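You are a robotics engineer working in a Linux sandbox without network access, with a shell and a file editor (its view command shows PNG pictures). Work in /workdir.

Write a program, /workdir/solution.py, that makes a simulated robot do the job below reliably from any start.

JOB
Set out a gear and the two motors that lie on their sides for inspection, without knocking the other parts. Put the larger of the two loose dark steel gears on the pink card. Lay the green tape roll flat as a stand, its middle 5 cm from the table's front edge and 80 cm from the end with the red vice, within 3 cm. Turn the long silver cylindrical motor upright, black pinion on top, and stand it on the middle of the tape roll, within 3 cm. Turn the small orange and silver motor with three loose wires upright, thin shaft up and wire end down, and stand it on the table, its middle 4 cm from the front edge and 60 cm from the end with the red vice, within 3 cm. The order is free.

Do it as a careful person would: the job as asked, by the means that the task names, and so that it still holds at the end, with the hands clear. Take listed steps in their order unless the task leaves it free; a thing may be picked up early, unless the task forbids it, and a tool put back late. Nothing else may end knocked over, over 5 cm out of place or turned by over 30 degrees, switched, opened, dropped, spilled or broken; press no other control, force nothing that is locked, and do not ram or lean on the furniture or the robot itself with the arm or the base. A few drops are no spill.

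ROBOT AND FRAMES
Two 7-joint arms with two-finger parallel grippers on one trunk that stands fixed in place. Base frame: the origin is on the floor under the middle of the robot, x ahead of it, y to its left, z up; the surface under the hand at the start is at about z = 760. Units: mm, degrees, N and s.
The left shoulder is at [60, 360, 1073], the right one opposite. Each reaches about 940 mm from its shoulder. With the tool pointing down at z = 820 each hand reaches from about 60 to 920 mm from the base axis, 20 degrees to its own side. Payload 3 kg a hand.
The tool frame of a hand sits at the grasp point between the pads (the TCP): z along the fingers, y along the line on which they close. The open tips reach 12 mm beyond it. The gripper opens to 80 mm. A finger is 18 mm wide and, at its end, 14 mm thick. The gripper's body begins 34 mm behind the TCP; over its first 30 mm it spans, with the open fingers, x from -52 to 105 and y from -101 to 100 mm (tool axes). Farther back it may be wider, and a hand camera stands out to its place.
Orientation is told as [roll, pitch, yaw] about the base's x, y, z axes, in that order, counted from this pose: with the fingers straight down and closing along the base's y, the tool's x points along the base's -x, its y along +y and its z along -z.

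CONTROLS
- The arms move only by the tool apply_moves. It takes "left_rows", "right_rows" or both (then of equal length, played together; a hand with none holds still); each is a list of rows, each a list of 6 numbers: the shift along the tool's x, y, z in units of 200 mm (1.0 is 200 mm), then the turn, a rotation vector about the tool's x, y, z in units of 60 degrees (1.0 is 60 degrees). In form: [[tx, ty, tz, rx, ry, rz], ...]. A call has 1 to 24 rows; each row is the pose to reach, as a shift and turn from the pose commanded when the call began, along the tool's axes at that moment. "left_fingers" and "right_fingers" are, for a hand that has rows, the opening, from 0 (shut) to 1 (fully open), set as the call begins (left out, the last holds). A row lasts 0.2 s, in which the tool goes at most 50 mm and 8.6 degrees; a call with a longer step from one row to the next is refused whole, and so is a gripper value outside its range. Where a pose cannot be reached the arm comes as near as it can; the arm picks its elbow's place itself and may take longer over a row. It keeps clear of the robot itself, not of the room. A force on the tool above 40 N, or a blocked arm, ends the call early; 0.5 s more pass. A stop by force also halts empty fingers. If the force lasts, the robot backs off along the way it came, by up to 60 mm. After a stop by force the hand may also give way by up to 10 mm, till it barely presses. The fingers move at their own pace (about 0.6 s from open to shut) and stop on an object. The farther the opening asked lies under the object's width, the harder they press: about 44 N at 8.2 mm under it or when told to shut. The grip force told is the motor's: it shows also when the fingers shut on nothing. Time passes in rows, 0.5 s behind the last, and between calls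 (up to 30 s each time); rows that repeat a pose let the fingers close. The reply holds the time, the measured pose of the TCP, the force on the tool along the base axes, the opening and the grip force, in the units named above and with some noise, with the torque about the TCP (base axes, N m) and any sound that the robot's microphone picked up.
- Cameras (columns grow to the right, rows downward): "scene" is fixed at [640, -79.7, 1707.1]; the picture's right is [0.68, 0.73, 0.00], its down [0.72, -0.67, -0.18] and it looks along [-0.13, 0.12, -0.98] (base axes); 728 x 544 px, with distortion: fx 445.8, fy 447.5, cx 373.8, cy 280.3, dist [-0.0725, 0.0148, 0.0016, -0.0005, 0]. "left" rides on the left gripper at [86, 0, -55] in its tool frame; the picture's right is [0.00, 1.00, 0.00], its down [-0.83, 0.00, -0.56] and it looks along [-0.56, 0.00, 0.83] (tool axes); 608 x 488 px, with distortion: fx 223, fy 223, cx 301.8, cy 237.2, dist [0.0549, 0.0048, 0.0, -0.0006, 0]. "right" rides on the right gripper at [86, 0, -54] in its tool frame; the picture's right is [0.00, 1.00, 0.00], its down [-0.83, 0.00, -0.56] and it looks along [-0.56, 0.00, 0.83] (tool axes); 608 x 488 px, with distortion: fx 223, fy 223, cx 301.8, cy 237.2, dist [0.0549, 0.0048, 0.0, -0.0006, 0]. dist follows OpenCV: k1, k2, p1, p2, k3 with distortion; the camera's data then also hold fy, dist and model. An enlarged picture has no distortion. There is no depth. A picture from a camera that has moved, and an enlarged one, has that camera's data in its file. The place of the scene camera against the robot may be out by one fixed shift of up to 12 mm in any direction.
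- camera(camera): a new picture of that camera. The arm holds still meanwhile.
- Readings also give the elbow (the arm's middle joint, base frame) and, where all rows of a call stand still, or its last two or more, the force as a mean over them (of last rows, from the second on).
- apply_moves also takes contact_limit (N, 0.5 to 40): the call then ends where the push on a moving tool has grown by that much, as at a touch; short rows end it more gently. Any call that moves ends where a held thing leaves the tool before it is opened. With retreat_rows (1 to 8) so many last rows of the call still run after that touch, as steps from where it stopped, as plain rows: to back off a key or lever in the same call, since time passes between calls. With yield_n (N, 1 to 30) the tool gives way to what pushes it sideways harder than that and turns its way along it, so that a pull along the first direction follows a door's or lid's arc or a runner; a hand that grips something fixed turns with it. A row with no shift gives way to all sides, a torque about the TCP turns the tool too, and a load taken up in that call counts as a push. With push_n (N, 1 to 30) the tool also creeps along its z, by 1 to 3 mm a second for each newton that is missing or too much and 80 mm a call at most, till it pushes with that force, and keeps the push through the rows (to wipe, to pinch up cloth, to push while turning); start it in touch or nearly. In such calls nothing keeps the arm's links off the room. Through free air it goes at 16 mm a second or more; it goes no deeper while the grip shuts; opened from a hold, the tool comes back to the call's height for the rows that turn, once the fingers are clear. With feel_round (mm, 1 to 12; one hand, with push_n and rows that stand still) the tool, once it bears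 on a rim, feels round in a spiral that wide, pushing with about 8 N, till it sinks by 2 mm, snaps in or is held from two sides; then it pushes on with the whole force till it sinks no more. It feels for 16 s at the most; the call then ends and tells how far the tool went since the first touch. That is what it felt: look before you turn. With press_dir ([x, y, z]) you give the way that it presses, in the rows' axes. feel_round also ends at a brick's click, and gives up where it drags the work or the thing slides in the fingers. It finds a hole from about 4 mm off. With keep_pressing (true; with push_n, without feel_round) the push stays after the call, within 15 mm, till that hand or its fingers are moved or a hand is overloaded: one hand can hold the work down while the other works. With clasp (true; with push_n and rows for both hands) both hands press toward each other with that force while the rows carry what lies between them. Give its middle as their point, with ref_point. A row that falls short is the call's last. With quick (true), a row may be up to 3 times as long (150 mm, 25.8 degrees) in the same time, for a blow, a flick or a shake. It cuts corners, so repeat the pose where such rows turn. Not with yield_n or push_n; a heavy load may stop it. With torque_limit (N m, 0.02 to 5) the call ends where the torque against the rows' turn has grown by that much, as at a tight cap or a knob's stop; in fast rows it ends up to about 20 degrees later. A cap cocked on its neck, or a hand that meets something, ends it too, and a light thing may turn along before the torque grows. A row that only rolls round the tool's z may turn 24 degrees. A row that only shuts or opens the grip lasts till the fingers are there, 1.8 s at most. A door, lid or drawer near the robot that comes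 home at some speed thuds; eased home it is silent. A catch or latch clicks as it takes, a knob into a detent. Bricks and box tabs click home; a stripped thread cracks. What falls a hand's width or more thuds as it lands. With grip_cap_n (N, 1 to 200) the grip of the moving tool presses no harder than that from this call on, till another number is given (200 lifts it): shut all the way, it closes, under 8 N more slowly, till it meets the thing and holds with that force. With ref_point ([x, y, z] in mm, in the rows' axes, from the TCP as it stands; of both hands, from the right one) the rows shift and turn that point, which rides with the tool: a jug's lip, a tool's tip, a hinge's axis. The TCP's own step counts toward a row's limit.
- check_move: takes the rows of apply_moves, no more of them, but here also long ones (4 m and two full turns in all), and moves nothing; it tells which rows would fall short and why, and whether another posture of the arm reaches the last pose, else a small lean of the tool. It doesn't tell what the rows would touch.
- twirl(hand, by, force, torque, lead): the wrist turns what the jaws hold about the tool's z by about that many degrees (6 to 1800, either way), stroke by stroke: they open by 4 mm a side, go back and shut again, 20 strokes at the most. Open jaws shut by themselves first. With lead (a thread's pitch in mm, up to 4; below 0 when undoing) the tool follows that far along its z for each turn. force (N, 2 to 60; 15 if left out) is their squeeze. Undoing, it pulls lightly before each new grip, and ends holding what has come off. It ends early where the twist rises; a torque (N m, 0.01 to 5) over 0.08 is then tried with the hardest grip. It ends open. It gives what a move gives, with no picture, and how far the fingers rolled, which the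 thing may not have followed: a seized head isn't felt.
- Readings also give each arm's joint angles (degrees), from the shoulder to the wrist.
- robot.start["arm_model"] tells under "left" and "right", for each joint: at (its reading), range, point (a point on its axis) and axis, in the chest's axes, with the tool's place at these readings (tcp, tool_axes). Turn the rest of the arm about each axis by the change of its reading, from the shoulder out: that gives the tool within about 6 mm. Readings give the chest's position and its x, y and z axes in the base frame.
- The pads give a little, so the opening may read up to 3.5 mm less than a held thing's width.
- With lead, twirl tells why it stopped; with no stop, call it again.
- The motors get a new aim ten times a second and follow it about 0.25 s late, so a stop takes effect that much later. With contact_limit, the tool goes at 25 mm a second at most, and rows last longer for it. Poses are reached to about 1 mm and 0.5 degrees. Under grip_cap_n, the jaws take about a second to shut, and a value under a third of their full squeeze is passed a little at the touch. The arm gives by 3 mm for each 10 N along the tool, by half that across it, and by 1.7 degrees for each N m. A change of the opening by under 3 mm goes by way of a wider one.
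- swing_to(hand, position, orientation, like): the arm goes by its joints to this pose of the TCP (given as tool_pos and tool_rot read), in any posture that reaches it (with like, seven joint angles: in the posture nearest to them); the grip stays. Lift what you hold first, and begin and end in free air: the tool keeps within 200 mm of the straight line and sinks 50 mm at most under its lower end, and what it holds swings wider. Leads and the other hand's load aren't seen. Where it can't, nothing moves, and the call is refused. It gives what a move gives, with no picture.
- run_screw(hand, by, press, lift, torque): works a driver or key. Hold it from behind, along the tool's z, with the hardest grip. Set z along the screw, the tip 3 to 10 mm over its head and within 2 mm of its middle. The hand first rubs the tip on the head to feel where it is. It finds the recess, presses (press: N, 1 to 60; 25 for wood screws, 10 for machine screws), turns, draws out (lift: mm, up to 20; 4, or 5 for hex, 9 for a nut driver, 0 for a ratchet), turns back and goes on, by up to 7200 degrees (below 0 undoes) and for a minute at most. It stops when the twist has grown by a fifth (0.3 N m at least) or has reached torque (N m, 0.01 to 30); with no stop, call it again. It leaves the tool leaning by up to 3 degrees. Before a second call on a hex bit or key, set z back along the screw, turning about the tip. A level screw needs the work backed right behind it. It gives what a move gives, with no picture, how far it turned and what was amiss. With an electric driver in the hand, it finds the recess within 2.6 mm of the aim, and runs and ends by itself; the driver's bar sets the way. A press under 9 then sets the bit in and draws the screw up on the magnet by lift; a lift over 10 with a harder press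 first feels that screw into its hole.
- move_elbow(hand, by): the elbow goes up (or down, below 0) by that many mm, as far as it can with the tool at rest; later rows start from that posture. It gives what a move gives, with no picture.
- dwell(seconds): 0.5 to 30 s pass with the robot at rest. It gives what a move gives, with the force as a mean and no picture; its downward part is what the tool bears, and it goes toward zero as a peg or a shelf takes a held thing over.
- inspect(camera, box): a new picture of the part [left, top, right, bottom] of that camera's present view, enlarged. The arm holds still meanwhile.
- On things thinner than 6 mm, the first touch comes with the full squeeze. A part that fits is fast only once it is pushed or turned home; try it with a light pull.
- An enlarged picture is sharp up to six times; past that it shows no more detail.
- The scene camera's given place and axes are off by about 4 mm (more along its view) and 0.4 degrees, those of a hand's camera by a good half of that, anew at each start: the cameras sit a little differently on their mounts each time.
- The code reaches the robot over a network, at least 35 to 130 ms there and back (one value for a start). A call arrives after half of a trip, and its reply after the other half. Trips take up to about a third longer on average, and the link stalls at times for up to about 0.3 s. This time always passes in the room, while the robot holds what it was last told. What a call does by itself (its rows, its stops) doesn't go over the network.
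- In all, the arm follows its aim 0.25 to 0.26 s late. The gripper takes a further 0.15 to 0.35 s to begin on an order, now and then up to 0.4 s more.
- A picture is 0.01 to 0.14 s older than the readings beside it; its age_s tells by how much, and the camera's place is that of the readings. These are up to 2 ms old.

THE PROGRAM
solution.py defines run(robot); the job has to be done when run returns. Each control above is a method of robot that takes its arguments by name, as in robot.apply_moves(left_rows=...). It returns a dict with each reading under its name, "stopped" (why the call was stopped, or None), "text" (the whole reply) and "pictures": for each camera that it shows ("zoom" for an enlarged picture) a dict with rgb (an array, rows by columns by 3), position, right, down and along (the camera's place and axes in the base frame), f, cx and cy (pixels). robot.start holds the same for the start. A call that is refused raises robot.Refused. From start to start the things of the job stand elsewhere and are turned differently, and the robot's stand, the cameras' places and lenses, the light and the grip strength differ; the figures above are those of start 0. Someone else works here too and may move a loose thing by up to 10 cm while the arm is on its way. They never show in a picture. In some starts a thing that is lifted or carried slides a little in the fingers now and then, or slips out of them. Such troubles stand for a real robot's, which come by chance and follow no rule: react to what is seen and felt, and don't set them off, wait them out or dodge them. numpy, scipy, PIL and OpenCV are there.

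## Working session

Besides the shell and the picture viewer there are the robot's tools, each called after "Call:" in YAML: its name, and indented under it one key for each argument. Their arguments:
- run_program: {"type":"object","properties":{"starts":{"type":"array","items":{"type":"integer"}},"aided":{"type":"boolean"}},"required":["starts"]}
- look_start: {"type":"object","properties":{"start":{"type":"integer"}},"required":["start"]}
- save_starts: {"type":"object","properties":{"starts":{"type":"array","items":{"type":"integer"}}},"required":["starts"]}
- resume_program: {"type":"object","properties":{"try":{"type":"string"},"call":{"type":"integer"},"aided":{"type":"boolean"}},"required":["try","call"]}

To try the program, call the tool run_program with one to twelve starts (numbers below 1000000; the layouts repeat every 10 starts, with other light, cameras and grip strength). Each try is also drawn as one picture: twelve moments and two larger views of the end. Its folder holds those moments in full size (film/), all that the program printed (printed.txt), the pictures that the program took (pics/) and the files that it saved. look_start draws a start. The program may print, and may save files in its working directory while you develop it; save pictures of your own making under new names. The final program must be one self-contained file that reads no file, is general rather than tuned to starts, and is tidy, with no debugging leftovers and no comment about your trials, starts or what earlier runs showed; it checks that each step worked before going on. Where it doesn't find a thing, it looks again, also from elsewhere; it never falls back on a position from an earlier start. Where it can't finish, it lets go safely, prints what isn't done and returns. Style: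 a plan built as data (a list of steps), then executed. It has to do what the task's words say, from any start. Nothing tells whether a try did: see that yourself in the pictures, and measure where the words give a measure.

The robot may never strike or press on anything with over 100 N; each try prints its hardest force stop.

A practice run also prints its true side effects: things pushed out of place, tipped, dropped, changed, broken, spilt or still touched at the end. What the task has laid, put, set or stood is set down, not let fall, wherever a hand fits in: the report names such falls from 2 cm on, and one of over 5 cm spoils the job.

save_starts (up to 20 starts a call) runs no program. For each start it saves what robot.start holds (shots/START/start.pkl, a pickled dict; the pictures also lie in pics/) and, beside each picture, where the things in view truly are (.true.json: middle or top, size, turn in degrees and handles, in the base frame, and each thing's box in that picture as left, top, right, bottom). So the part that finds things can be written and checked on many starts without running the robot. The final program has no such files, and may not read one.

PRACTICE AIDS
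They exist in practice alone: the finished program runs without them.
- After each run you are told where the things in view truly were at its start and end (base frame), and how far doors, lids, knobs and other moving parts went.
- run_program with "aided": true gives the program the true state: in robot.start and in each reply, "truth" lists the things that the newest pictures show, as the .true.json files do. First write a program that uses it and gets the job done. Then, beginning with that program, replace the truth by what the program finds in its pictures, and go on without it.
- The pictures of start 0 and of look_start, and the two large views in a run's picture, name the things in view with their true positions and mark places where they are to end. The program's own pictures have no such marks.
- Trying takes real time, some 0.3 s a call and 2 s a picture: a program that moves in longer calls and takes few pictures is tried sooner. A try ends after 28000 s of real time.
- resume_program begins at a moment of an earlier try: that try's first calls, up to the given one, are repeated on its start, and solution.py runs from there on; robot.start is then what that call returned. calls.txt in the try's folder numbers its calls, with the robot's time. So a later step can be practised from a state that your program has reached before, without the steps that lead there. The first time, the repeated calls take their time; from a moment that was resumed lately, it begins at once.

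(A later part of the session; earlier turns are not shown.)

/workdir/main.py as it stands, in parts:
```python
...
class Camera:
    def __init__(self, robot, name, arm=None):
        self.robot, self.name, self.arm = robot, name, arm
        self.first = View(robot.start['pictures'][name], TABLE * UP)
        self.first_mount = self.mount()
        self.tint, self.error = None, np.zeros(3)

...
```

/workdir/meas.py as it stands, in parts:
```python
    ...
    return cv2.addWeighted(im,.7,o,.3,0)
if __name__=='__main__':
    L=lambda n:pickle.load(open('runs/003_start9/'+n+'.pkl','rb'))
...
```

Call:
run_program:
  starts: [30,31,32,33,34,36]

```text
start 30: the program ran to its end; ended at 509 s after 388 calls; force stops 0; side effects: none; picture: runs/011_start30/film.png
truly, at the start (base frame, mm): large spur gear middle [751.0, 267.0, 768.0], turned -169.0 degrees; index card middle [770.0, 70.0, 760.0], turned -90.0 degrees; insulating tape middle [659.0, -13.0, 769.0], turned -86.0 degrees; table front strip top [630.0, -250.0, 760.0], turned -90.0 degrees; brushed motor middle [824.0, -131.0, 779.0], turned 91.0 degrees; brushless motor middle [855.0, -68.0, 775.0], turned 177.0 degrees; hollow-ended pulley middle [838.0, -251.0, 790.0], turned to 0.0 degrees (shut 0.0, open 360.0); five-way motor plug middle [812.0, -266.0, 764.0], turned -13.0 degrees; motor lead middle [817.0, -294.0, 766.0]; pinion middle [843.0, -329.0, 790.0], turned to -0.0 degrees (shut 0.0, open 360.0); ferrite-lead round stepper motor middle [840.0, -251.0, 770.0], turned -91.0 degrees; brass-pinion round stepper motor middle [842.0, -328.0, 771.0], turned -146.0 degrees; motor lead middle [871.0, -245.0, 771.0]; pinion middle [860.0, -130.0, 779.0], turned to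 -0.0 degrees (shut 0.0, open 360.0); pinion middle [903.0, -268.0, 787.0], turned to -0.0 degrees (shut 0.0, open 360.0); pinion middle [892.0, -341.0, 784.0], turned to -0.0 degrees (shut 0.0, open 360.0)
truly, at the end (base frame, mm): large spur gear middle [770.0, 71.0, 768.0], turned -154.0 degrees; index card middle [770.0, 70.0, 760.0], turned -90.0 degrees; insulating tape middle [557.0, -170.0, 769.0], turned -85.0 degrees; table front strip top [630.0, -250.0, 760.0], turned -90.0 degrees; brushed motor middle [556.0, -171.0, 804.0], turned 71.0 degrees; brushless motor middle [550.0, 28.0, 764.0], turned 118.0 degrees; vice jaw middle [500.0, 540.0, 830.0], slid to 0.0 (shut 0.0, open 80.0); vice screw bar middle [425.0, 540.0, 806.0], turned to 0.0 degrees (shut 0.0, open 200.0); pinion middle [556.0, -171.0, 841.0], turned to -0.0 degrees (shut 0.0, open 360.0); pinion middle [843.0, -329.0, 790.0], turned to -0.0 degrees (shut 0.0, open 360.0); brass-pinion round stepper motor middle [842.0, -328.0, 771.0], turned -146.0 degrees; motor lead middle [817.0, -294.0, 766.0]; five-way motor plug middle [812.0, -266.0, 764.0], turned -13.0 degrees; pinion middle [892.0, -341.0, 784.0], turned to -0.0 degrees (shut 0.0, open 360.0); hollow-ended pulley middle [838.0, -251.0, 790.0], turned to 0.0 degrees (shut 0.0, open 360.0); end-stop block middle [904.0, -396.0, 773.0], turned -90.0 degrees
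truly, parts that move: hollow-ended pulley turns from 0 (shut) to 360 (open) degrees: 0 at the start, 0 to 0 on the way, 0 at the end; pinion turns from 0 (shut) to 360 (open) degrees: -0 at the start, -0 to -0 on the way, -0 at the end; pinion turns from 0 (shut) to 360 (open) degrees: -0 at the start, -0 to -0 on the way, -0 at the end; pinion turns from 0 (shut) to 360 (open) degrees: -0 at the start, -0 to -0 on the way, -0 at the end; pinion turns from 0 (shut) to 360 (open) degrees: -0 at the start, -0 to -0 on the way, -0 at the end; vice jaw slides from 0 (shut) to 80 (open) mm: 0 at the start, 0 to 0 on the way, 0 at the end; vice screw bar turns from 0 (shut) to 200 (open) degrees: 0 at the start, 0 to 0 on the way, 0 at the end; pinion turns from 0 (shut) to 360 (open) degrees: -0 at the start, -0 to -0 on the way, -0 at the end
stand the small motor on the table: the load slipped in the fingers
All steps are done.

start 31: the program ran to its end; ended at 424 s after 340 calls; force stops 0; side effects: none; picture: runs/011_start31/film.png
truly, at the start (base frame, mm): large spur gear middle [600.0, 176.0, 768.0], turned -127.0 degrees; index card middle [772.0, 59.0, 760.0], turned 100.0 degrees; insulating tape middle [664.0, -253.0, 769.0], turned -85.0 degrees; table front strip top [630.0, -250.0, 760.0], turned -90.0 degrees; brushed motor middle [824.0, -131.0, 779.0], turned 91.0 degrees; brushless motor middle [855.0, -68.0, 775.0], turned 177.0 degrees; hollow-ended pulley middle [838.0, -251.0, 790.0], turned to 0.0 degrees (shut 0.0, open 360.0); five-way motor plug middle [812.0, -266.0, 764.0], turned -13.0 degrees; motor lead middle [817.0, -294.0, 766.0]; pinion middle [843.0, -329.0, 790.0], turned to -0.0 degrees (shut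 0.0, open 360.0); ferrite-lead round stepper motor middle [840.0, -251.0, 770.0], turned -91.0 degrees; brass-pinion round stepper motor middle [842.0, -327.0, 771.0], turned -146.0 degrees; motor lead middle [871.0, -245.0, 771.0]; pinion middle [903.0, -268.0, 787.0], turned to -0.0 degrees (shut 0.0, open 360.0); pinion middle [892.0, -341.0, 784.0], turned to -0.0 degrees (shut 0.0, open 360.0); pinion middle [860.0, -130.0, 779.0], turned to -0.0 degrees (shut 0.0, open 360.0)
truly, at the end (base frame, mm): large spur gear middle [772.0, 59.0, 768.0], turned -102.0 degrees; index card middle [772.0, 59.0, 760.0], turned 100.0 degrees; insulating tape middle [558.0, -174.0, 769.0], turned -79.0 degrees; table front strip top [630.0, -250.0, 760.0], turned -90.0 degrees; brushed motor middle [559.0, -174.0, 804.0], turned 60.0 degrees; brushless motor middle [549.0, 26.0, 764.0], turned 114.0 degrees; vice jaw middle [500.0, 540.0, 830.0], slid to 0.0 (shut 0.0, open 80.0); vice screw bar middle [425.0, 540.0, 806.0], turned to 0.0 degrees (shut 0.0, open 200.0); pinion middle [559.0, -174.0, 841.0], turned to -0.0 degrees (shut 0.0, open 360.0); pinion middle [843.0, -329.0, 790.0], turned to -0.0 degrees (shut 0.0, open 360.0); brass-pinion round stepper motor middle [842.0, -327.0, 771.0], turned -146.0 degrees; motor lead middle [817.0, -294.0, 766.0]; five-way motor plug middle [812.0, -266.0, 764.0], turned -13.0 degrees; pinion middle [892.0, -341.0, 784.0], turned to -0.0 degrees (shut 0.0, open 360.0); hollow-ended pulley middle [838.0, -251.0, 790.0], turned to 0.0 degrees (shut 0.0, open 360.0); end-stop block middle [904.0, -396.0, 773.0], turned -90.0 degrees
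truly, parts that move: hollow-ended pulley turns from 0 (shut) to 360 (open) degrees: 0 at the start, 0 to 0 on the way, 0 at the end; pinion turns from 0 (shut) to 360 (open) degrees: -0 at the start, -0 to -0 on the way, -0 at the end; pinion turns from 0 (shut) to 360 (open) degrees: -0 at the start, -0 to -0 on the way, -0 at the end; pinion turns from 0 (shut) to 360 (open) degrees: -0 at the start, -0 to -0 on the way, -0 at the end; pinion turns from 0 (shut) to 360 (open) degrees: -0 at the start, -0 to -0 on the way, -0 at the end; tester power key slides from 0 (shut) to 2 (open) mm: -0 at the start, -0 to -0 on the way, -0 at the end; vice jaw slides from 0 (shut) to 80 (open) mm: 0 at the start, 0 to 0 on the way, 0 at the end; vice screw bar turns from 0 (shut) to 200 (open) degrees: 0 at the start, 0 to 0 on the way, 0 at the end
lay the tape roll as a stand: the tape roll is no longer where it was
All steps are done.

start 32: the program ran to its end; ended at 485 s after 367 calls; force stops 0; side effects: none; picture: runs/011_start32/film.png
truly, at the start (base frame, mm): large spur gear middle [557.0, 165.0, 768.0], turned -47.0 degrees; index card middle [778.0, 70.0, 760.0], turned -85.0 degrees; insulating tape middle [666.0, -231.0, 769.0], turned -173.0 degrees; table front strip top [630.0, -200.0, 760.0], turned -90.0 degrees; brushed motor middle [824.0, -81.0, 779.0], turned 91.0 degrees; brushless motor middle [855.0, -18.0, 775.0], turned 177.0 degrees; motor lead middle [817.0, -244.0, 766.0]; five-way motor plug middle [812.0, -216.0, 764.0], turned -13.0 degrees; pinion middle [843.0, -279.0, 790.0], turned to -0.0 degrees (shut 0.0, open 360.0); hollow-ended pulley middle [838.0, -201.0, 790.0], turned to 0.0 degrees (shut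 0.0, open 360.0); brass-pinion round stepper motor middle [842.0, -278.0, 771.0], turned -146.0 degrees; ferrite-lead round stepper motor middle [840.0, -201.0, 770.0], turned -91.0 degrees; motor lead middle [871.0, -195.0, 771.0]; end-stop lead middle [897.0, -287.0, 782.0]; vice jaw middle [500.0, 590.0, 830.0], slid to 0.0 (shut 0.0, open 80.0); black-faced round stepper motor middle [891.0, -288.0, 768.0], turned -160.0 degrees
truly, at the end (base frame, mm): large spur gear middle [778.0, 70.0, 768.0], turned -64.0 degrees; index card middle [778.0, 70.0, 760.0], turned -85.0 degrees; insulating tape middle [558.0, -123.0, 769.0], turned -153.0 degrees; table front strip top [630.0, -200.0, 760.0], turned -90.0 degrees; brushed motor middle [560.0, -123.0, 804.0], turned 71.0 degrees; brushless motor middle [549.0, 76.0, 764.0], turned 112.0 degrees; vice jaw middle [500.0, 590.0, 830.0], slid to 0.0 (shut 0.0, open 80.0); vice screw bar middle [425.0, 590.0, 806.0], turned to 0.0 degrees (shut 0.0, open 200.0); tester speed dial middle [845.0, -710.0, 821.0], turned to 0.0 degrees (shut 0.0, open 120.0); pinion middle [843.0, -279.0, 790.0], turned to -0.0 degrees (shut 0.0, open 360.0); pinion middle [560.0, -123.0, 841.0], turned to 0.0 degrees (shut 0.0, open 360.0); brass-pinion round stepper motor middle [842.0, -278.0, 771.0], turned -146.0 degrees; rubber stamp middle [820.0, 230.0, 794.0], turned -90.0 degrees; motor lead middle [817.0, -244.0, 766.0]
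truly, parts that move: pinion turns from 0 (shut) to 360 (open) degrees: -0 at the start, -0 to -0 on the way, 0 at the end; hollow-ended pulley turns from 0 (shut) to 360 (open) degrees: 0 at the start, 0 to 0 on the way, 0 at the end; vice jaw slides from 0 (shut) to 80 (open) mm: 0 at the start, 0 to 0 on the way, 0 at the end; tester power key slides from 0 (shut) to 2 (open) mm: -0 at the start, -0 to -0 on the way, -0 at the end; vice screw bar turns from 0 (shut) to 200 (open) degrees: 0 at the start, 0 to 0 on the way, 0 at the end; tester run key slides from 0 (shut) to 2 (open) mm: -0 at the start, -0 to -0 on the way, -0 at the end; tester speed dial turns from 0 (shut) to 120 (open) degrees: 0 at the start, 0 to 0 on the way, 0 at the end; tester ohm key slides from 0 (shut) to 2 (open) mm: -0 at the start, -0 to -0 on the way, -0 at the end
put the large gear on the pink card: the large gear is no longer where it was
stand the small motor on the table: the load slipped in the fingers
All steps are done.

start 33: the program ran to its end; ended at 508 s after 362 calls; force stops 0; side effects: none; picture: runs/011_start33/film.png
truly, at the start (base frame, mm): large spur gear middle [524.0, 31.0, 768.0], turned -143.0 degrees; index card middle [728.0, 92.0, 760.0], turned -110.0 degrees; insulating tape middle [637.0, -245.0, 769.0], turned 6.0 degrees; table front strip top [580.0, -200.0, 760.0], turned -90.0 degrees; brushed motor middle [774.0, -81.0, 779.0], turned 91.0 degrees; brushless motor middle [805.0, -18.0, 775.0], turned 177.0 degrees; motor lead middle [767.0, -244.0, 766.0]; five-way motor plug middle [762.0, -216.0, 764.0], turned -13.0 degrees; rubber stamp middle [770.0, 230.0, 794.0], turned -90.0 degrees; pinion middle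 [793.0, -279.0, 790.0], turned to -0.0 degrees (shut 0.0, open 360.0); hollow-ended pulley middle [788.0, -201.0, 790.0], turned to 0.0 degrees (shut 0.0, open 360.0); brass-pinion round stepper motor middle [792.0, -278.0, 771.0], turned -146.0 degrees; ferrite-lead round stepper motor middle [790.0, -201.0, 770.0], turned -91.0 degrees; phase wire middle [767.0, -10.0, 765.0]; phase wire middle [767.0, -15.0, 766.0]; phase wire middle [767.0, -20.0, 767.0]
truly, at the end (base frame, mm): large spur gear middle [727.0, 91.0, 768.0], turned -148.0 degrees; index card middle [728.0, 92.0, 760.0], turned -110.0 degrees; insulating tape middle [508.0, -122.0, 769.0], turned 10.0 degrees; table front strip top [580.0, -200.0, 760.0], turned -90.0 degrees; brushed motor middle [507.0, -122.0, 804.0], turned 58.0 degrees; brushless motor middle [500.0, 76.0, 764.0], turned 113.0 degrees; vice jaw middle [450.0, 590.0, 830.0], slid to 0.0 (shut 0.0, open 80.0); vice screw bar middle [375.0, 590.0, 806.0], turned to 0.0 degrees (shut 0.0, open 200.0); tester run key middle [764.0, -731.0, 814.0], slid to -0.0 (shut 0.0, open 2.0); pinion middle [793.0, -279.0, 790.0], turned to -0.0 degrees (shut 0.0, open 360.0); brass-pinion round stepper motor middle [792.0, -278.0, 771.0], turned -146.0 degrees; end-stop block middle [854.0, -346.0, 773.0], turned -90.0 degrees; tester ohm key middle [764.0, -762.0, 814.0], slid to -0.0 (shut 0.0, open 2.0); rubber stamp middle [770.0, 230.0, 794.0], turned -90.0 degrees; pinion middle [842.0, -291.0, 784.0], turned to -0.0 degrees (shut 0.0, open 360.0); motor lead middle [767.0, -244.0, 766.0]
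truly, parts that move: pinion turns from 0 (shut) to 360 (open) degrees: -0 at the start, -0 to -0 on the way, -0 at the end; hollow-ended pulley turns from 0 (shut) to 360 (open) degrees: 0 at the start, 0 to 0 on the way, 0 at the end; tester power key slides from 0 (shut) to 2 (open) mm: -0 at the start, -0 to -0 on the way, -0 at the end; tester speed dial turns from 0 (shut) to 120 (open) degrees: 0 at the start, 0 to 0 on the way, 0 at the end; tester run key slides from 0 (shut) to 2 (open) mm: -0 at the start, -0 to -0 on the way, -0 at the end; tester ohm key slides from 0 (shut) to 2 (open) mm: -0 at the start, -0 to -0 on the way, -0 at the end; motor bell turns from 0 (shut) to 360 (open) degrees: 0.1 at the start, 0.1 to 7.6 on the way, 6.5 at the end; vice jaw slides from 0 (shut) to 80 (open) mm: 0 at the start, 0 to 0 on the way, 0 at the end
stand the small motor on the table: the load slipped in the fingers
put the large gear on the pink card: the right hand fell short
put the large gear on the pink card: the right hand fell short
put the large gear on the pink card: the right hand fell short
put the large gear on the pink card: the right hand fell short
put the large gear on the pink card: the right hand fell short
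put the large gear on the pink card: the right hand fell short
put the large gear on the pink card: the right hand fell short
put the large gear on the pink card: the right hand fell short
put the large gear on the pink card: the right hand fell short
put the large gear on the pink card: the right hand fell short
stand the small motor on the table: the right hand fell short
stand the small motor on the table: the right hand fell short
stand the small motor on the table: the right hand fell short
stand the small motor on the table: the right hand fell short
stand the small motor on the table: the right hand fell short
stand the small motor on the table: the right hand fell short
stand the small motor on the table: the right hand fell short
stand the small motor on the table: the right hand fell short
stand the small motor on the table: the right hand fell short
stand the small motor on the table: the right hand fell short
Not done: put the large gear on the pink card
Not done: stand the small motor on the table

start 34: the program ran to its end; ended at 595 s after 419 calls; force stops 0; side effects: none; picture: runs/011_start34/film.png
truly, at the start (base frame, mm): large spur gear middle [522.0, 368.0, 768.0], turned 137.0 degrees; index card middle [670.0, 120.0, 760.0], turned -90.0 degrees; insulating tape middle [505.0, -301.0, 769.0], turned 98.0 degrees; table front strip top [530.0, -200.0, 760.0], turned -90.0 degrees; brushed motor middle [724.0, -81.0, 779.0], turned 91.0 degrees; brushless motor middle [755.0, -18.0, 775.0], turned 177.0 degrees; hollow-ended pulley middle [738.0, -201.0, 790.0], turned to 0.0 degrees (shut 0.0, open 360.0); rubber stamp middle [720.0, 230.0, 794.0], turned -90.0 degrees; five-way motor plug middle [712.0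, -216.0, 764.0], turned -13.0 degrees; motor lead middle [717.0, -244.0, 766.0]; pinion middle [743.0, -279.0, 790.0], turned to -0.0 degrees (shut 0.0, open 360.0); ferrite-lead round stepper motor middle [740.0, -201.0, 770.0], turned -91.0 degrees; brass-pinion round stepper motor middle [742.0, -278.0, 771.0], turned -146.0 degrees; motor lead middle [771.0, -195.0, 771.0]; pinion middle [760.0, -80.0, 779.0], turned to -0.0 degrees (shut 0.0, open 360.0); pinion middle [803.0, -218.0, 787.0], turned to -0.0 degrees (shut 0.0, open 360.0)
truly, at the end (base frame, mm): large spur gear middle [672.0, 120.0, 768.0], turned 126.0 degrees; index card middle [670.0, 120.0, 760.0], turned -90.0 degrees; insulating tape middle [459.0, -123.0, 769.0], turned 105.0 degrees; table front strip top [530.0, -200.0, 760.0], turned -90.0 degrees; brushed motor middle [459.0, -122.0, 804.0], turned -12.0 degrees; brushless motor middle [449.0, 78.0, 764.0], turned 114.0 degrees; vice jaw middle [400.0, 590.0, 830.0], slid to 0.0 (shut 0.0, open 80.0); tester power key middle [714.0, -700.0, 814.0], slid to -0.0 (shut 0.0, open 2.0); tester speed dial middle [745.0, -710.0, 821.0], turned to 0.0 degrees (shut 0.0, open 120.0); pinion middle [743.0, -279.0, 790.0], turned to -0.0 degrees (shut 0.0, open 360.0); tester run key middle [714.0, -731.0, 814.0], slid to -0.0 (shut 0.0, open 2.0); end-stop block middle [804.0, -346.0, 773.0], turned -90.0 degrees; brass-pinion round stepper motor middle [742.0, -278.0, 771.0], turned -146.0 degrees; pinion middle [792.0, -291.0, 784.0], turned to -0.0 degrees (shut 0.0, open 360.0); tester ohm key middle [714.0, -762.0, 814.0], slid to -0.0 (shut 0.0, open 2.0); parts scale tare button middle [834.0, 345.0, 779.0], slid to -0.0 (shut 0.0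, open 2.0)
truly, parts that move: hollow-ended pulley turns from 0 (shut) to 360 (open) degrees: 0 at the start, 0 to 0 on the way, 0 at the end; pinion turns from 0 (shut) to 360 (open) degrees: -0 at the start, -0 to -0 on the way, -0 at the end; pinion turns from 0 (shut) to 360 (open) degrees: -0 at the start, -0 to -0 on the way, -0 at the end; pinion turns from 0 (shut) to 360 (open) degrees: -0 at the start, -0 to -0 on the way, -0 at the end; tester power key slides from 0 (shut) to 2 (open) mm: -0 at the start, -0 to -0 on the way, -0 at the end; vice jaw slides from 0 (shut) to 80 (open) mm: 0 at the start, 0 to 0 on the way, 0 at the end; tester speed dial turns from 0 (shut) to 120 (open) degrees: 0 at the start, 0 to 0 on the way, 0 at the end; parts scale tare button slides from 0 (shut) to 2 (open) mm: -0 at the start, -0 to -0 on the way, -0 at the end
put the large gear on the pink card: the load slipped in the fingers
put the large gear on the pink card: the load slipped in the fingers
stand the long motor on the tape roll: stopped in row 6 (right hand): the held thing left the tool; the commanded pose is now the measured one
All steps are done.

start 36: the program ran to its end; ended at 814 s after 660 calls; force stops 0; side effects: none; picture: runs/011_start36/film.png
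truly, at the start (base frame, mm): large spur gear middle [513.0, 137.0, 768.0], turned 73.0 degrees; index card middle [670.0, 170.0, 760.0], turned -90.0 degrees; insulating tape middle [499.0, -16.0, 769.0], turned 143.0 degrees; table front strip top [530.0, -150.0, 760.0], turned -90.0 degrees; brushed motor middle [724.0, -31.0, 779.0], turned 91.0 degrees; brushless motor middle [755.0, 32.0, 775.0], turned 177.0 degrees; hollow-ended pulley middle [738.0, -151.0, 790.0], turned to 0.0 degrees (shut 0.0, open 360.0); rubber stamp middle [720.0, 280.0, 794.0], turned -90.0 degrees; five-way motor plug middle [712.0, -166.0, 764.0], turned -13.0 degrees; motor lead middle [717.0, -194.0, 766.0]; ferrite-lead round stepper motor middle [740.0, -151.0, 770.0], turned -91.0 degrees; pinion middle [743.0, -229.0, 790.0], turned to -0.0 degrees (shut 0.0, open 360.0); brass-pinion round stepper motor middle [742.0, -228.0, 771.0], turned -146.0 degrees; motor lead middle [771.0, -145.0, 771.0]; phase wire middle [717.0, 30.0, 767.0]; phase wire middle [717.0, 35.0, 766.0]
truly, at the end (base frame, mm): large spur gear middle [672.0, 171.0, 768.0], turned 117.0 degrees; index card middle [670.0, 170.0, 760.0], turned -90.0 degrees; insulating tape middle [459.0, -68.0, 769.0], turned 140.0 degrees; table front strip top [530.0, -150.0, 760.0], turned -90.0 degrees; brushed motor middle [459.0, -66.0, 804.0], turned 71.0 degrees; brushless motor middle [449.0, 130.0, 764.0], turned 121.0 degrees; tester power key middle [714.0, -650.0, 814.0], slid to -0.0 (shut 0.0, open 2.0); tester run key middle [714.0, -681.0, 814.0], slid to -0.0 (shut 0.0, open 2.0); vice jaw middle [400.0, 640.0, 830.0], slid to 0.0 (shut 0.0, open 80.0); tester ohm key middle [714.0, -712.0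, 814.0], slid to -0.0 (shut 0.0, open 2.0); rubber stamp middle [720.0, 280.0, 794.0], turned -90.0 degrees; stepper tester middle [750.0, -630.0, 786.0], turned -90.0 degrees; parts scale tare button middle [834.0, 395.0, 779.0], slid to -0.0 (shut 0.0, open 2.0); pinion middle [743.0, -229.0, 790.0], turned to -0.0 degrees (shut 0.0, open 360.0); end-stop block middle [804.0, -296.0, 773.0], turned -90.0 degrees; thin guide rod middle [847.0, -361.0, 764.0], turned -91.0 degrees
truly, parts that move: hollow-ended pulley turns from 0 (shut) to 360 (open) degrees: 0 at the start, 0 to 0 on the way, 0 at the end; pinion turns from 0 (shut) to 360 (open) degrees: -0 at the start, -0 to -0 on the way, -0 at the end; parts scale tare button slides from 0 (shut) to 2 (open) mm: -0 at the start, -0 to -0 on the way, -0 at the end; motor bell turns from 0 (shut) to 360 (open) degrees: 0.1 at the start, -7.8 to 1.2 on the way, -7.8 at the end; large flanged pulley turns from 0 (shut) to 360 (open) degrees: 0 at the start, 0 to 0 on the way, 0 at the end; brass gear turns from 0 (shut) to 360 (open) degrees: 0 at the start, 0 to 0 on the way, 0 at the end; pinion turns from 0 (shut) to 360 (open) degrees: -0 at the start, -0 to -0 on the way, -0 at the end; pinion turns from 0 (shut) to 360 (open) degrees: -0 at the start, -0 to -0 on the way, -0 at the end
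put the large gear on the pink card: stopped in row 5 (left hand): the held thing left the tool; the commanded pose is now the measured one
stand the small motor on the table: stopped in row 4 (left hand): the held thing left the tool; the commanded pose is now the measured one
stand the small motor on the table: the small motor is no longer where it was
stand the small motor on the table: the small motor is no longer where it was
stand the small motor on the table: the small motor is no longer where it was
stand the small motor on the table: the small motor is no longer where it was
stand the small motor on the table: the small motor is no longer where it was
stand the small motor on the table: the small motor is no longer where it was
stand the small motor on the table: the small motor is no longer where it was
stand the long motor on the tape roll: the left hand fell short
stand the long motor on the tape roll: the left hand fell short
stand the long motor on the tape roll: the left hand fell short
stand the long motor on the tape roll: the left hand fell short
stand the long motor on the tape roll: the left hand fell short
stand the long motor on the tape roll: the left hand fell short
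stand the long motor on the tape roll: the left hand fell short
stand the long motor on the tape roll: the left hand fell short
stand the long motor on the tape roll: the left hand fell short
stand the long motor on the tape roll: the left hand fell short
lay the tape roll as a stand: the left hand fell short
lay the tape roll as a stand: the left hand fell short
lay the tape roll as a stand: the left hand fell short
lay the tape roll as a stand: the left hand fell short
lay the tape roll as a stand: the left hand fell short
lay the tape roll as a stand: the left hand fell short
lay the tape roll as a stand: the left hand fell short
lay the tape roll as a stand: the left hand fell short
lay the tape roll as a stand: the left hand fell short
lay the tape roll as a stand: the left hand fell short
All steps are done.
```

```bash
cd /workdir; grep -n "TROUBLE" runs/011_start33/log.txt | head -5; n=$(grep -n "fell short" runs/011_start33/log.txt | head -1 | cut -d: -f1); sed -n "$((n-25)),$((n+12))p" runs/011_start33/log.txt | cut -c1-200
```

```text
198: 221.0 #166 TROUBLE advance the load slipped in the fingers STEP small (40, 600) -> None
341: 430.1 #296 TROUBLE move the right hand fell short   move right [645.5  11.8 914.2   0.2   5.   32.8] [164 -82 -91  81 -79  95  32] gap 79.7 
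342: 430.1 #296 TROUBLE advance the right hand fell short STEP gear card -> None
343: 431.0 #297 TROUBLE move the right hand fell short   move right [645.2  12.  915.1   0.3   5.   32.8] [164 -82 -91  81 -79  95  32] gap 79.7 
344: 431.0 #297 TROUBLE advance the right hand fell short STEP gear card -> None
 398.7 #277   move right [ 507.6 -122.5  811.4    0.4  -45.7  -30.6] [105  53 -63 144 -14   2 101] gap 36.9 
 401.0 #278   move right [ 507.3 -122.5  803.8    0.4  -45.7  -30.5] [105  54 -62 143 -13   2 101] gap 36.9 touch
 401.0 #278 LOWER True to 796.1 at [ 507.3 -122.5  803.8    0.4  -45.7  -30.5] gap 36.9
 402.9 #279   fingers 59 gap 58.7
 404.3 #280   move right [ 479.  -106.6  835.     0.1  -46.   -30.2] [115  50 -67 147  -9   7  98] gap 58.7 
 404.3 #280 STEP long tape -> False
 405.6 #281   move left [ 632.    95.2  994.4   -0.1  -21.9 -120. ] [   8   21   13  102   19   62 -110] gap 80.2 
 411.0 #282   move left [ 600.2  480.5 1080.6    0.2   25.2    0.1] [ -2  17 -10  92  -2  96 -12] gap 80.2 
 412.4 #283   move right [ 478.9 -107.5  915.1    0.1  -45.9  -30.1] [127  43 -82 149 -11  15  91] gap 79.7 
 416.0 #284   move right [ 444.8 -154.9  914.4    0.     5.    27.8] [ 140    5 -112  145    7   42   -5] gap 79.7 
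 417.4 #286   move right [481.  -74.3 914.1   0.    5.1  27.9] [ 150  -20 -116  130  -24   48   23] gap 79.7 
 419.1 #288   move right [ 532.7 -170.5  914.4    0.2    4.9   28. ] [ 136  -22 -113  130  -28   50   14] gap 79.7 
 419.1 #289   fit [ 507.7 -121.4  769.5] az -10 el 90 s 0.54
 419.1 #289   locate tape roll 3 [ 507.7 -121.4  769.5] az -10 el 90 s 0.54
 419.1 #289   fit [ 507.8 -121.3  769.1] az -96 el 89 s 0.55
 419.1 #289 MEASURE tape roll [ 507.7 -121.4  769.5] az -10 el 90 s 0.54 from [ 507.7 -121.5  769.5]
 419.1 #289 STEP tape (50, 800) -> True
 421.4 #290   move right [ 445.6 -154.3  914.    -0.1    4.8   27.9] [109 -11 -82 145 -16  42  12] gap 79.7 
 422.9 #292   move right [481.8 -73.7 915.5   0.1   5.1  27.9] [ 150  -21 -115  130  -24   49   23] gap 79.7 
 425.3 #294   move right [ 533.6 -169.5  915.6    0.1    5.    28. ] [ 139  -20 -116  130  -25   49   12] gap 79.7 
 425.3 #295   fit [ 506.5 -122.1  805. ] az -15 el 90 s 0.60
 425.3 #295   locate long motor 3 [ 506.5 -122.1  805. ] az -15 el 90 s 0.60
 425.3 #295   fit [ 506.  -122.4  805. ] az 20 el 89 s 0.65
 425.3 #295 MEASURE long motor [ 506.5 -122.1  805. ] az -15 el 90 s 0.60 from [ 507.7 -121.5  804.6]
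 425.3 #295 STEP long tape -> True
 430.1 #296 TROUBLE move the right hand fell short   move right [645.5  11.8 914.2   0.2   5.   32.8] [164 -82 -91  81 -79  95  32] gap 79.7 
 430.1 #296 TROUBLE advance the right hand fell short STEP gear card -> None
 431.0 #297 TROUBLE move the right hand fell short   move right [645.2  12.  915.1   0.3   5.   32.8] [164 -82 -91  81 -79  95  32] gap 79.7 
 431.0 #297 TROUBLE advance the right hand fell short STEP gear card -> None
 431.8 #298 TROUBLE move the right hand fell short   move right [645.2  12.  915.1   0.3   5.   32.8] [164 -82 -91  81 -79  95  32] gap 79.7 
 431.8 #298 TROUBLE advance the right hand fell short STEP gear card -> None
 432.7 #299 TROUBLE move the right hand fell short   move right [645.2  12.  915.1   0.3   5.   32.8] [164 -82 -91  81 -79  95  32] gap 79.7 
 432.7 #299 TROUBLE advance the right hand fell short STEP gear card -> None
 433.5 #300 TROUBLE move the right hand fell short   move right [645.2  12.  915.1   0.3   5.   32.8] [164 -82 -91  81 -79  95  32] gap 79.7 
 433.5 #300 TROUBLE advance the right hand fell short STEP gear card -> None
 434.4 #301 TROUBLE move the right hand fell short   move right [645.2  12.  915.1   0.3   5.   32.8] [164 -82 -91  81 -79  95  32] gap 79.7 
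 434.4 #301 TROUBLE advance the right hand fell short STEP gear card -> None
 435.2 #302 TROUBLE move the right hand fell short   move right [645.2  12.  915.1   0.3   5.   32.8] [164 -82 -91  81 -79  95  32] gap 79.7 
```

```bash
cd /workdir; grep -v "^ *[0-9.]* #[0-9]*   " runs/011_start36/log.txt | cut -c1-200 | sed -n 28,110p
```

```text
 159.5 #138 STEP tape (50, 800) -> True
 180.2 #155 MEASURE long motor [724.4 -31.2 778.5] az 0 el 0 s 0.56 from [724.6 -30.4 778.5]
 180.2 #155 WAY right cost 4.8 w 37 grip [724. -31. 778.   0. -24.   0.] via [695. -50. 790.   0. -24.   0.] place [ 560. -210.  778.    0.  -24.    0.] room 53
 188.5 #160 PRE [724.7 -31.4 778.5] az 1 el 0 s 0.64 [ 0.3 -0.2  0. ]
 201.8 #169 LOWER True to 772.5 at [ 560.7 -211.2  792.8   -0.1  -24.1    0.2] gap 36.0
 204.9 #171 STEP long open -> False
 210.6 #178 MEASURE long motor [ 562.2 -212.5  778.5] az 0 el 0 s 0.55 from [ 560.  -210.   778.5]
 218.7 #185 STEP long open -> True
 231.1 #195 MEASURE small motor [755.5  50.4 774.5] az 87 el 0 s 0.55 from [756.2  50.5 774.5]
 231.1 #195 WAY left cost 2.9 w 48 grip [755.  50. 777.   0. -24.  -3.] via [665.  15. 789.   0. -24. -39.] place [580.  30. 777.   0. -24. -75.] room 38
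 239.1 #200 PRE [754.5  50.  774.5] az 89 el 0 s 0.59 [-1.  -0.4  0. ]
 248.3 #205 TROUBLE move stopped in row 4 (left hand): the held thing left the tool; the commanded pose is now the measured o   move left [711.4  34.  788.2  -0.1 -24.3 -21. ] [ 24  48   2 100 -17   8
 248.3 #205 TROUBLE advance stopped in row 4 (left hand): the held thing left the tool; the commanded pose is now the measured o STEP small (40, 600) -> None
 257.2 #214 MEASURE small motor [747.1  26.  774.5] az 25 el 0 s 0.52 from [709.2  34.9 785.7]
 265.3 #222 MEASURE small motor [747.1  26.1 774.5] az 25 el 0 s 0.50 from [747.1  26.  774.5]
 272.7 #227 WAY right cost 12.7 w 28 grip [747.  26. 777.   0. -24.  25.] via [650. -39. 789.   0. -24.  25.] place [540. 270. 777.   0. -24.  15.] room 37
 282.0 #232 PRE [758.4  24.8 774.5] az 19 el 0 s 0.40 [11.3 -1.3  0. ]
 282.0 #232 TROUBLE advance the small motor is no longer where it was STEP small (40, 600) -> None
 291.6 #242 MEASURE small motor [748.5  24.7 774.5] az 23 el 0 s 0.48 from [747.1  26.1 774.5]
 298.5 #247 WAY right cost 3.6 w 28 grip [749.  25. 777.   0. -24.  23.] via [575.  85. 789.   0. -24.  23.] place [540. 270. 777.   0. -24.  15.] room 49
 307.8 #252 PRE [752.8  30.4 774.5] az 27 el 0 s 0.40 [4.2 5.7 0. ]
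 307.8 #252 TROUBLE advance the small motor is no longer where it was STEP small (40, 600) -> None
 315.5 #260 MEASURE small motor [748.   24.8 774.5] az 25 el 0 s 0.44 from [748.5  24.7 774.5]
 322.4 #265 WAY right cost 4.0 w 28 grip [748.  25. 777.   0. -24.  25.] via [575.  85. 789.   0. -24.  25.] place [540. 270. 777.   0. -24.  15.] room 46
 331.7 #270 PRE [759.7  25.1 774.5] az 19 el 0 s 0.42 [11.7  0.3  0. ]
 331.7 #270 TROUBLE advance the small motor is no longer where it was STEP small (40, 600) -> None
 339.0 #278 MEASURE small motor [749.   24.7 774.5] az 24 el 0 s 0.46 from [748.   24.8 774.5]
 347.3 #284 WAY right cost 3.9 w 28 grip [749.  25. 777.   0. -24.  24.] via [575.  85. 789.   0. -24.  24.] place [540. 270. 777.   0. -24.  15.] room 49
 356.7 #289 PRE [755.6  28.2 774.5] az 25 el 0 s 0.41 [6.7 3.4 0. ]
 356.7 #289 TROUBLE advance the small motor is no longer where it was STEP small (40, 600) -> None
 365.5 #298 MEASURE small motor [748.4  24.8 774.5] az 24 el 0 s 0.48 from [749.   24.7 774.5]
 373.0 #303 WAY right cost 3.7 w 28 grip [748.  25. 777.   0. -24.  24.] via [575.  85. 789.   0. -24.  24.] place [540. 270. 777.   0. -24.  15.] room 49
 382.4 #308 PRE [758.9  24.8 774.5] az 18 el 0 s 0.40 [10.5 -0.   0. ]
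 382.4 #308 TROUBLE advance the small motor is no longer where it was STEP small (40, 600) -> None
 391.8 #317 MEASURE small motor [748.4  24.5 774.5] az 24 el 0 s 0.46 from [748.4  24.8 774.5]
 400.0 #322 WAY right cost 3.8 w 28 grip [748.  25. 777.   0. -24.  24.] via [575.  85. 789.   0. -24.  24.] place [540. 270. 777.   0. -24.  15.] room 50
 409.3 #327 PRE [754.9  30.4 774.5] az 47 el 0 s 0.41 [6.5 5.9 0. ]
 409.3 #327 TROUBLE advance the small motor is no longer where it was STEP small (40, 600) -> None
 420.5 #338 MEASURE small motor [748.1  25.  774.5] az 26 el 0 s 0.46 from [748.4  24.5 774.5]
 428.9 #344 WAY right cost 4.0 w 28 grip [748.  25. 777.   0. -24.  26.] via [575.  85. 789.   0. -24.  26.] place [540. 270. 777.   0. -24.  15.] room 46
 438.4 #349 PRE [752.8  30.  774.5] az 27 el 0 s 0.39 [4.7 5.  0. ]
 438.4 #349 TROUBLE advance the small motor is no longer where it was STEP small (40, 600) -> None
 446.1 #357 MEASURE small motor [748.2  24.6 774.5] az 23 el 0 s 0.43 from [748.1  25.  774.5]
 453.4 #362 WAY right cost 3.6 w 28 grip [748.  25. 777.   0. -24.  23.] via [575.  85. 789.   0. -24.  23.] place [540. 270. 777.   0. -24.  15.] room 49
 462.8 #367 PRE [748.5  24.8 774.5] az 27 el 0 s 0.41 [0.2 0.2 0. ]
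 481.4 #378 LOWER True to 771.0 at [540.7 270.2 778.8   0.  -24.3  14.9] gap 27.0
 484.4 #380 STEP small (40, 600) -> False
 499.7 #391 MEASURE small motor [536.5 270.3 774.5] az 16 el 0 s 0.53 from [540.  270.  774.5]
 506.6 #397 WAY left cost 0.2 w 28 grip [536. 270. 777.   0.  45.  16.] via [556. 164. 802.   0. -45.  30.] place [446. 129. 781.   0. -45.  30.] room 147
 514.1 #402 PRE [536.6 272.7 774.5] az 14 el 0 s 0.57 [0.2 2.4 0. ]
 529.4 #412 INHAND [449.8 130.  803.8] az 33 el 87 s 0.57 expected [449.2 129.7 806.1] az 120 el 90 s 0.00
 535.5 #414 LOWER True to 771.7 at [444.1 128.2 781.2  -0.3 -44.9  30.4] gap 27.4
 538.5 #416 STEP small (40, 600) -> False
 546.7 #422 TROUBLE move the left hand fell short   move left [428.1 -95.8 912.6  -0.2   4.9 -46.9] [164 -77 -91 109 -74  88  45] gap 80.0 
 546.7 #422 TROUBLE advance the left hand fell short STEP tape (50, 800) -> None
 546.7 #422 TROUBLE advance the left hand fell short STEP long tape -> None
 551.5 #428 TROUBLE move the left hand fell short   move left [428.8 -95.  915.4  -0.2   5.  -47. ] [164 -76 -91 109 -74  88  45] gap 80.0 
 551.5 #428 TROUBLE advance the left hand fell short STEP tape (50, 800) -> None
 551.5 #428 TROUBLE advance the left hand fell short STEP long tape -> None
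 555.4 #433 TROUBLE move the left hand fell short   move left [431.4 -94.3 917.3   0.    4.9 -47.3] [164 -75 -92 109 -72  87  44] gap 80.0 
 555.4 #433 TROUBLE advance the left hand fell short STEP tape (50, 800) -> None
 555.4 #433 TROUBLE advance the left hand fell short STEP long tape -> None
 560.2 #439 TROUBLE move the left hand fell short   move left [425.4 -94.8 915.9   0.    4.8 -47. ] [164 -77 -90 110 -74  89  46] gap 80.0 
 560.2 #439 TROUBLE advance the left hand fell short STEP tape (50, 800) -> None
 560.2 #439 TROUBLE advance the left hand fell short STEP long tape -> None
 565.0 #445 TROUBLE move the left hand fell short   move left [434.1 -92.8 918.4   0.2   5.3 -46.9] [164 -78 -90 108 -75  90  45] gap 80.0 
 565.0 #445 TROUBLE advance the left hand fell short STEP tape (50, 800) -> None
 565.0 #445 TROUBLE advance the left hand fell short STEP long tape -> None
 569.6 #451 TROUBLE move the left hand fell short   move left [434.7 -93.  917.    0.    5.1 -47.4] [164 -78 -90 108 -75  90  44] gap 80.0 
 569.6 #451 TROUBLE advance the left hand fell short STEP tape (50, 800) -> None
 569.6 #451 TROUBLE advance the left hand fell short STEP long tape -> None
 574.5 #457 TROUBLE move the left hand fell short   move left [427.8 -94.8 912.2   0.3   5.  -46.9] [164 -79 -90 109 -76  91  46] gap 80.0 
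 574.5 #457 TROUBLE advance the left hand fell short STEP tape (50, 800) -> None
 574.5 #457 TROUBLE advance the left hand fell short STEP long tape -> None
 579.3 #463 TROUBLE move the left hand fell short   move left [430.8 -94.7 914.1  -0.1   4.8 -47. ] [164 -80 -89 109 -76  91  45] gap 80.0 
 579.3 #463 TROUBLE advance the left hand fell short STEP tape (50, 800) -> None
 579.3 #463 TROUBLE advance the left hand fell short STEP long tape -> None
 583.2 #468 TROUBLE move the left hand fell short   move left [427.6 -95.2 915.8   0.    4.9 -46.4] [164 -79 -89 109 -76  91  46] gap 80.0 
 583.2 #468 TROUBLE advance the left hand fell short STEP tape (50, 800) -> None
 583.2 #468 TROUBLE advance the left hand fell short STEP long tape -> None
 587.0 #473 TROUBLE move the left hand fell short   move left [426.1 -95.2 914.   -0.1   4.9 -47.4] [164 -77 -91 109 -74  88  45] gap 80.0 
 587.0 #473 TROUBLE advance the left hand fell short STEP tape (50, 800) -> None
 587.0 #473 TROUBLE advance the left hand fell short STEP long tape -> None
```

```bash
cd /workdir; cat > rp.py <<'E'
import pickle, cv2, numpy as np, sys
np.set_printoptions(precision=1,suppress=True,linewidth=200)
def load(run):
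    rec=pickle.load(open(f'runs/{run}/rec.pkl','rb'))
    return rec
def pic(rec,i,name=None):
    ps=rec[i][2]['pictures']; p=ps[name] if name else ps.get('zoom') or list(ps.values())[0]
    return dict(p,rgb=cv2.imdecode(p['rgb'],1))
def piclist(rec,a,b):
    return [i for i in range(a,min(b,len(rec))) if rec[i][0] in('inspect','camera')]
def sheet(ims,out,cols=3,size=500):
    ims=[cv2.resize(im,(size,int(size*im.shape[0]/im.shape[1])),interpolation=cv2.INTER_AREA) for im in ims]
    h=max(i.shape[0] for i in ims); ims=[np.pad(i,((0,h-i.shape[0]),(0,0),(0,0))) for i in ims]
    while len(ims)%cols: ims.append(np.zeros_like(ims[0]))
    cv2.imwrite(out,np.vstack([np.hstack(ims[i:i+cols]) for i in range(0,len(ims),cols)])[...,::-1])
def lab(im,t):
    im=im.copy(); cv2.putText(im,t,(8,40),0,1.2,(255,0,255),3); return im
if __name__=='__main__':
    rec=load(sys.argv[1]); a,b=int(sys.argv[2]),int(sys.argv[3])
    sheet([lab(pic(rec,i)['rgb'],'%d %s'%(i,rec[i][1]['camera'])) for i in piclist(rec,a,b)],'v/s.png',int(sys.argv[4]) if len(sys.argv)>4 else 3,int(sys.argv[5]) if len(sys.argv)>5 else 500)
E
python rp.py 011_start36 216 233 4 450
python - <<'E'
from rp import *
rec=load('011_start33')
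for i in range(262,300):
    n,k,o=rec[i]
    if n=='apply_moves': print(i,o['right_tool_pos'],o['right_tool_rot'],o['right_elbow'],np.round(o['right_joint angles']))
print(rec[295][2]['text'][:600])
print(rec[0][2]['arm_model']['right'])
E
```

```text
263 [624.4, -249.4, 784.6] [0.1, 45.1, 0.2] [368.0, -319.9, 1175.4] [ 7. 57.  3. 73.  4. 94.  8.]
264 [621.7, -248.8, 780.3] [0.1, 45.0, 0.2] [367.9, -320.2, 1174.8] [ 7. 57.  3. 74.  4. 94.  8.]
265 [621.7, -248.9, 780.2] [0.1, 45.0, 0.2] [367.9, -320.2, 1174.8] [ 7. 57.  3. 74.  4. 94.  8.]
266 [621.4, -248.5, 803.7] [0.1, 45.1, 0.2] [361.0, -320.1, 1191.2] [ 7. 54.  3. 75.  4. 95.  8.]
267 [643.9, -195.8, 809.1] [0.3, 15.2, -10.1] [311.1, -302.9, 1272.2] [ 12.  38.   2. 102.   6.  54.  20.]
268 [667.5, -141.3, 815.3] [-0.1, -14.8, -20.1] [279.8, -238.2, 1280.9] [ 34.  36. -13. 113.  -7.  21.  50.]
269 [690.3, -87.7, 819.1] [0.4, -44.9, -30.5] [205.3, -96.6, 1203.2] [ 73.  56. -50. 109. -16.  13.  90.]
270 [627.5, -98.7, 819.8] [0.3, -44.8, -30.4] [158.9, -85.3, 1222.2] [ 83.  54. -55. 122. -16.   8.  94.]
271 [566.1, -110.1, 818.8] [0.4, -44.8, -30.5] [113.0, -79.5, 1231.9] [ 94.  52. -59. 134. -16.   5.  97.]
272 [505.3, -120.8, 819.3] [0.3, -44.8, -30.4] [60.7, -81.0, 1243.2] [105.  51. -63. 144. -14.   3. 100.]
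273 [505.5, -120.8, 819.2] [0.3, -44.8, -30.4] [59.9, -81.1, 1244.5] [105.  51. -63. 144. -14.   3. 100.]
274 [505.4, -120.8, 819.3] [0.3, -44.8, -30.4] [59.9, -81.1, 1244.5] [105.  51. -63. 144. -14.   3. 100.]
276 [505.7, -121.4, 813.5] [0.4, -45.7, -30.6] [57.6, -77.9, 1232.4] [105.  53. -63. 144. -14.   2. 101.]
277 [505.4, -121.4, 805.9] [0.4, -45.7, -30.5] [60.2, -71.6, 1228.2] [105.  54. -62. 143. -13.   2. 101.]
278 [505.4, -121.5, 805.9] [0.4, -45.7, -30.5] [60.2, -71.6, 1228.2] [105.  54. -62. 143. -13.   2. 101.]
279 [477.1, -105.5, 837.1] [0.1, -46.0, -30.2] [20.4, -89.3, 1251.9] [115.  50. -67. 147.  -9.   7.  98.]
280 [477.3, -105.4, 836.9] [0.1, -46.0, -30.2] [20.4, -89.3, 1251.9] [115.  50. -67. 147.  -9.   7.  98.]
281 [477.1, -105.4, 837.1] [0.1, -46.0, -30.2] [17.8, -87.9, 1250.8] [115.  50. -67. 147.  -9.   7.  98.]
282 [477.0, -106.4, 917.2] [0.1, -45.9, -30.1] [-10.1, -133.4, 1296.3] [127.  43. -82. 149. -11.  15.  91.]
283 [445.0, -154.8, 917.4] [0.0, 5.0, 27.8] [111.0, -303.0, 1389.3] [ 140.    5. -112.  145.    7.   42.   -5.]
285 [481.2, -74.2, 917.1] [0.0, 5.1, 27.9] [222.0, -366.7, 1358.4] [ 150.  -20. -116.  130.  -24.   48.   23.]
287 [532.9, -170.4, 917.4] [0.2, 4.9, 28.0] [220.6, -409.1, 1354.2] [ 136.  -22. -113.  130.  -28.   50.   14.]
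289 [445.8, -154.2, 917.0] [-0.1, 4.8, 27.9] [153.0, -379.2, 1383.3] [109. -11. -82. 145. -16.  42.  12.]
291 [482.0, -73.6, 918.5] [0.1, 5.1, 27.9] [225.3, -367.5, 1355.0] [ 150.  -21. -115.  130.  -24.   49.   23.]
293 [533.8, -169.4, 918.6] [0.1, 5.0, 28.0] [215.0, -397.2, 1356.3] [ 139.  -20. -116.  130.  -25.   49.   12.]
295 [645.7, 11.9, 917.2] [0.2, 5.0, 32.8] [383.3, -369.4, 1113.8] [164. -82. -91.  81. -79.  95.  32.]
296 [645.4, 12.1, 918.1] [0.3, 5.0, 32.8] [386.5, -367.9, 1117.9] [164. -82. -91.  81. -79.  95.  32.]
297 [645.4, 12.1, 918.1] [0.3, 5.0, 32.8] [386.5, -367.9, 1117.9] [164. -82. -91.  81. -79.  95.  32.]
298 [645.4, 12.1, 918.1] [0.3, 5.0, 32.8] [386.5, -367.9, 1117.9] [164. -82. -91.  81. -79.  95.  32.]
299 [645.4, 12.1, 918.1] [0.3, 5.0, 32.8] [386.5, -367.9, 1117.9] [164. -82. -91.  81. -79.  95.  32.]
time_s: 430.1
left_tool_pos: [602.1, 479.9, 1083.2]
left_tool_rot: [0.2, 25.2, 0.0]
left_ft_force: [-0.9, -0.8, -0.8]
left_moment: [0.04, -0.03, -0.01]
left_finger_gap: 80.2
left_grip_force: 0.0
left_joint angles: [-1.8, 17.2, -10.2, 91.6, -2.4, 96.1, -12.0]
left_elbow: [232.3, 379.3, 1349.1]
right_tool_pos: [645.7, 11.9, 917.2]
right_tool_rot: [0.2, 5.0, 32.8]
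right_ft_force: [-0.6, 0.1, 0.9]
right_moment: [-0.05, 0.01, -0.01]
right_finger_gap: 79.7
right_grip_force: 0.1
right_joint angles: [163.7, -82.1, -90.8, 80.7, -79.3, 94.6, 31.7]
right_elbow: [383.3, -369.4, 1113.8]
right hand out of r
{'at': [6.26, -13.36, 4.87, 147.54, 1.56, 45.78, 9.92], 'range': [[-164.0, 164.0], [-99.0, 99.0], [-164.0, 164.0], [6.0, 174.0], [-164.0, 164.0], [-33.0, 179.0], [-209.0, 119.0]], 'point': [[60.0, -360.0, 0.0], [60.0, -360.0, 0.0], [-12.6, -368.0, 307.5], [66.2, -352.3, 326.4], [393.5, -292.8, 117.7], [393.5, -292.8, 117.7], [480.2, -277.6, 10.7]], 'axis': [[0.0, 0.0, 1.0], [-0.1091, 0.994, 0.0], [-0.2296, -0.0252, 0.973], [-0.1908, 0.9814, -0.0196], [0.706, 0.1233, -0.6974], [-0.1722, 0.9851, -0.0001], [0.0, -0.0001, -1.0]], 'slides': [False, False, False, False, False, False, False], 'tcp': [480.2, -277.7, -89.3], 'tool_axes': [[-1.0, 0.0002, 0.0], [0.0002, 1.0, -0.0001], [0.0, -0.0001, -1.0]]}
```

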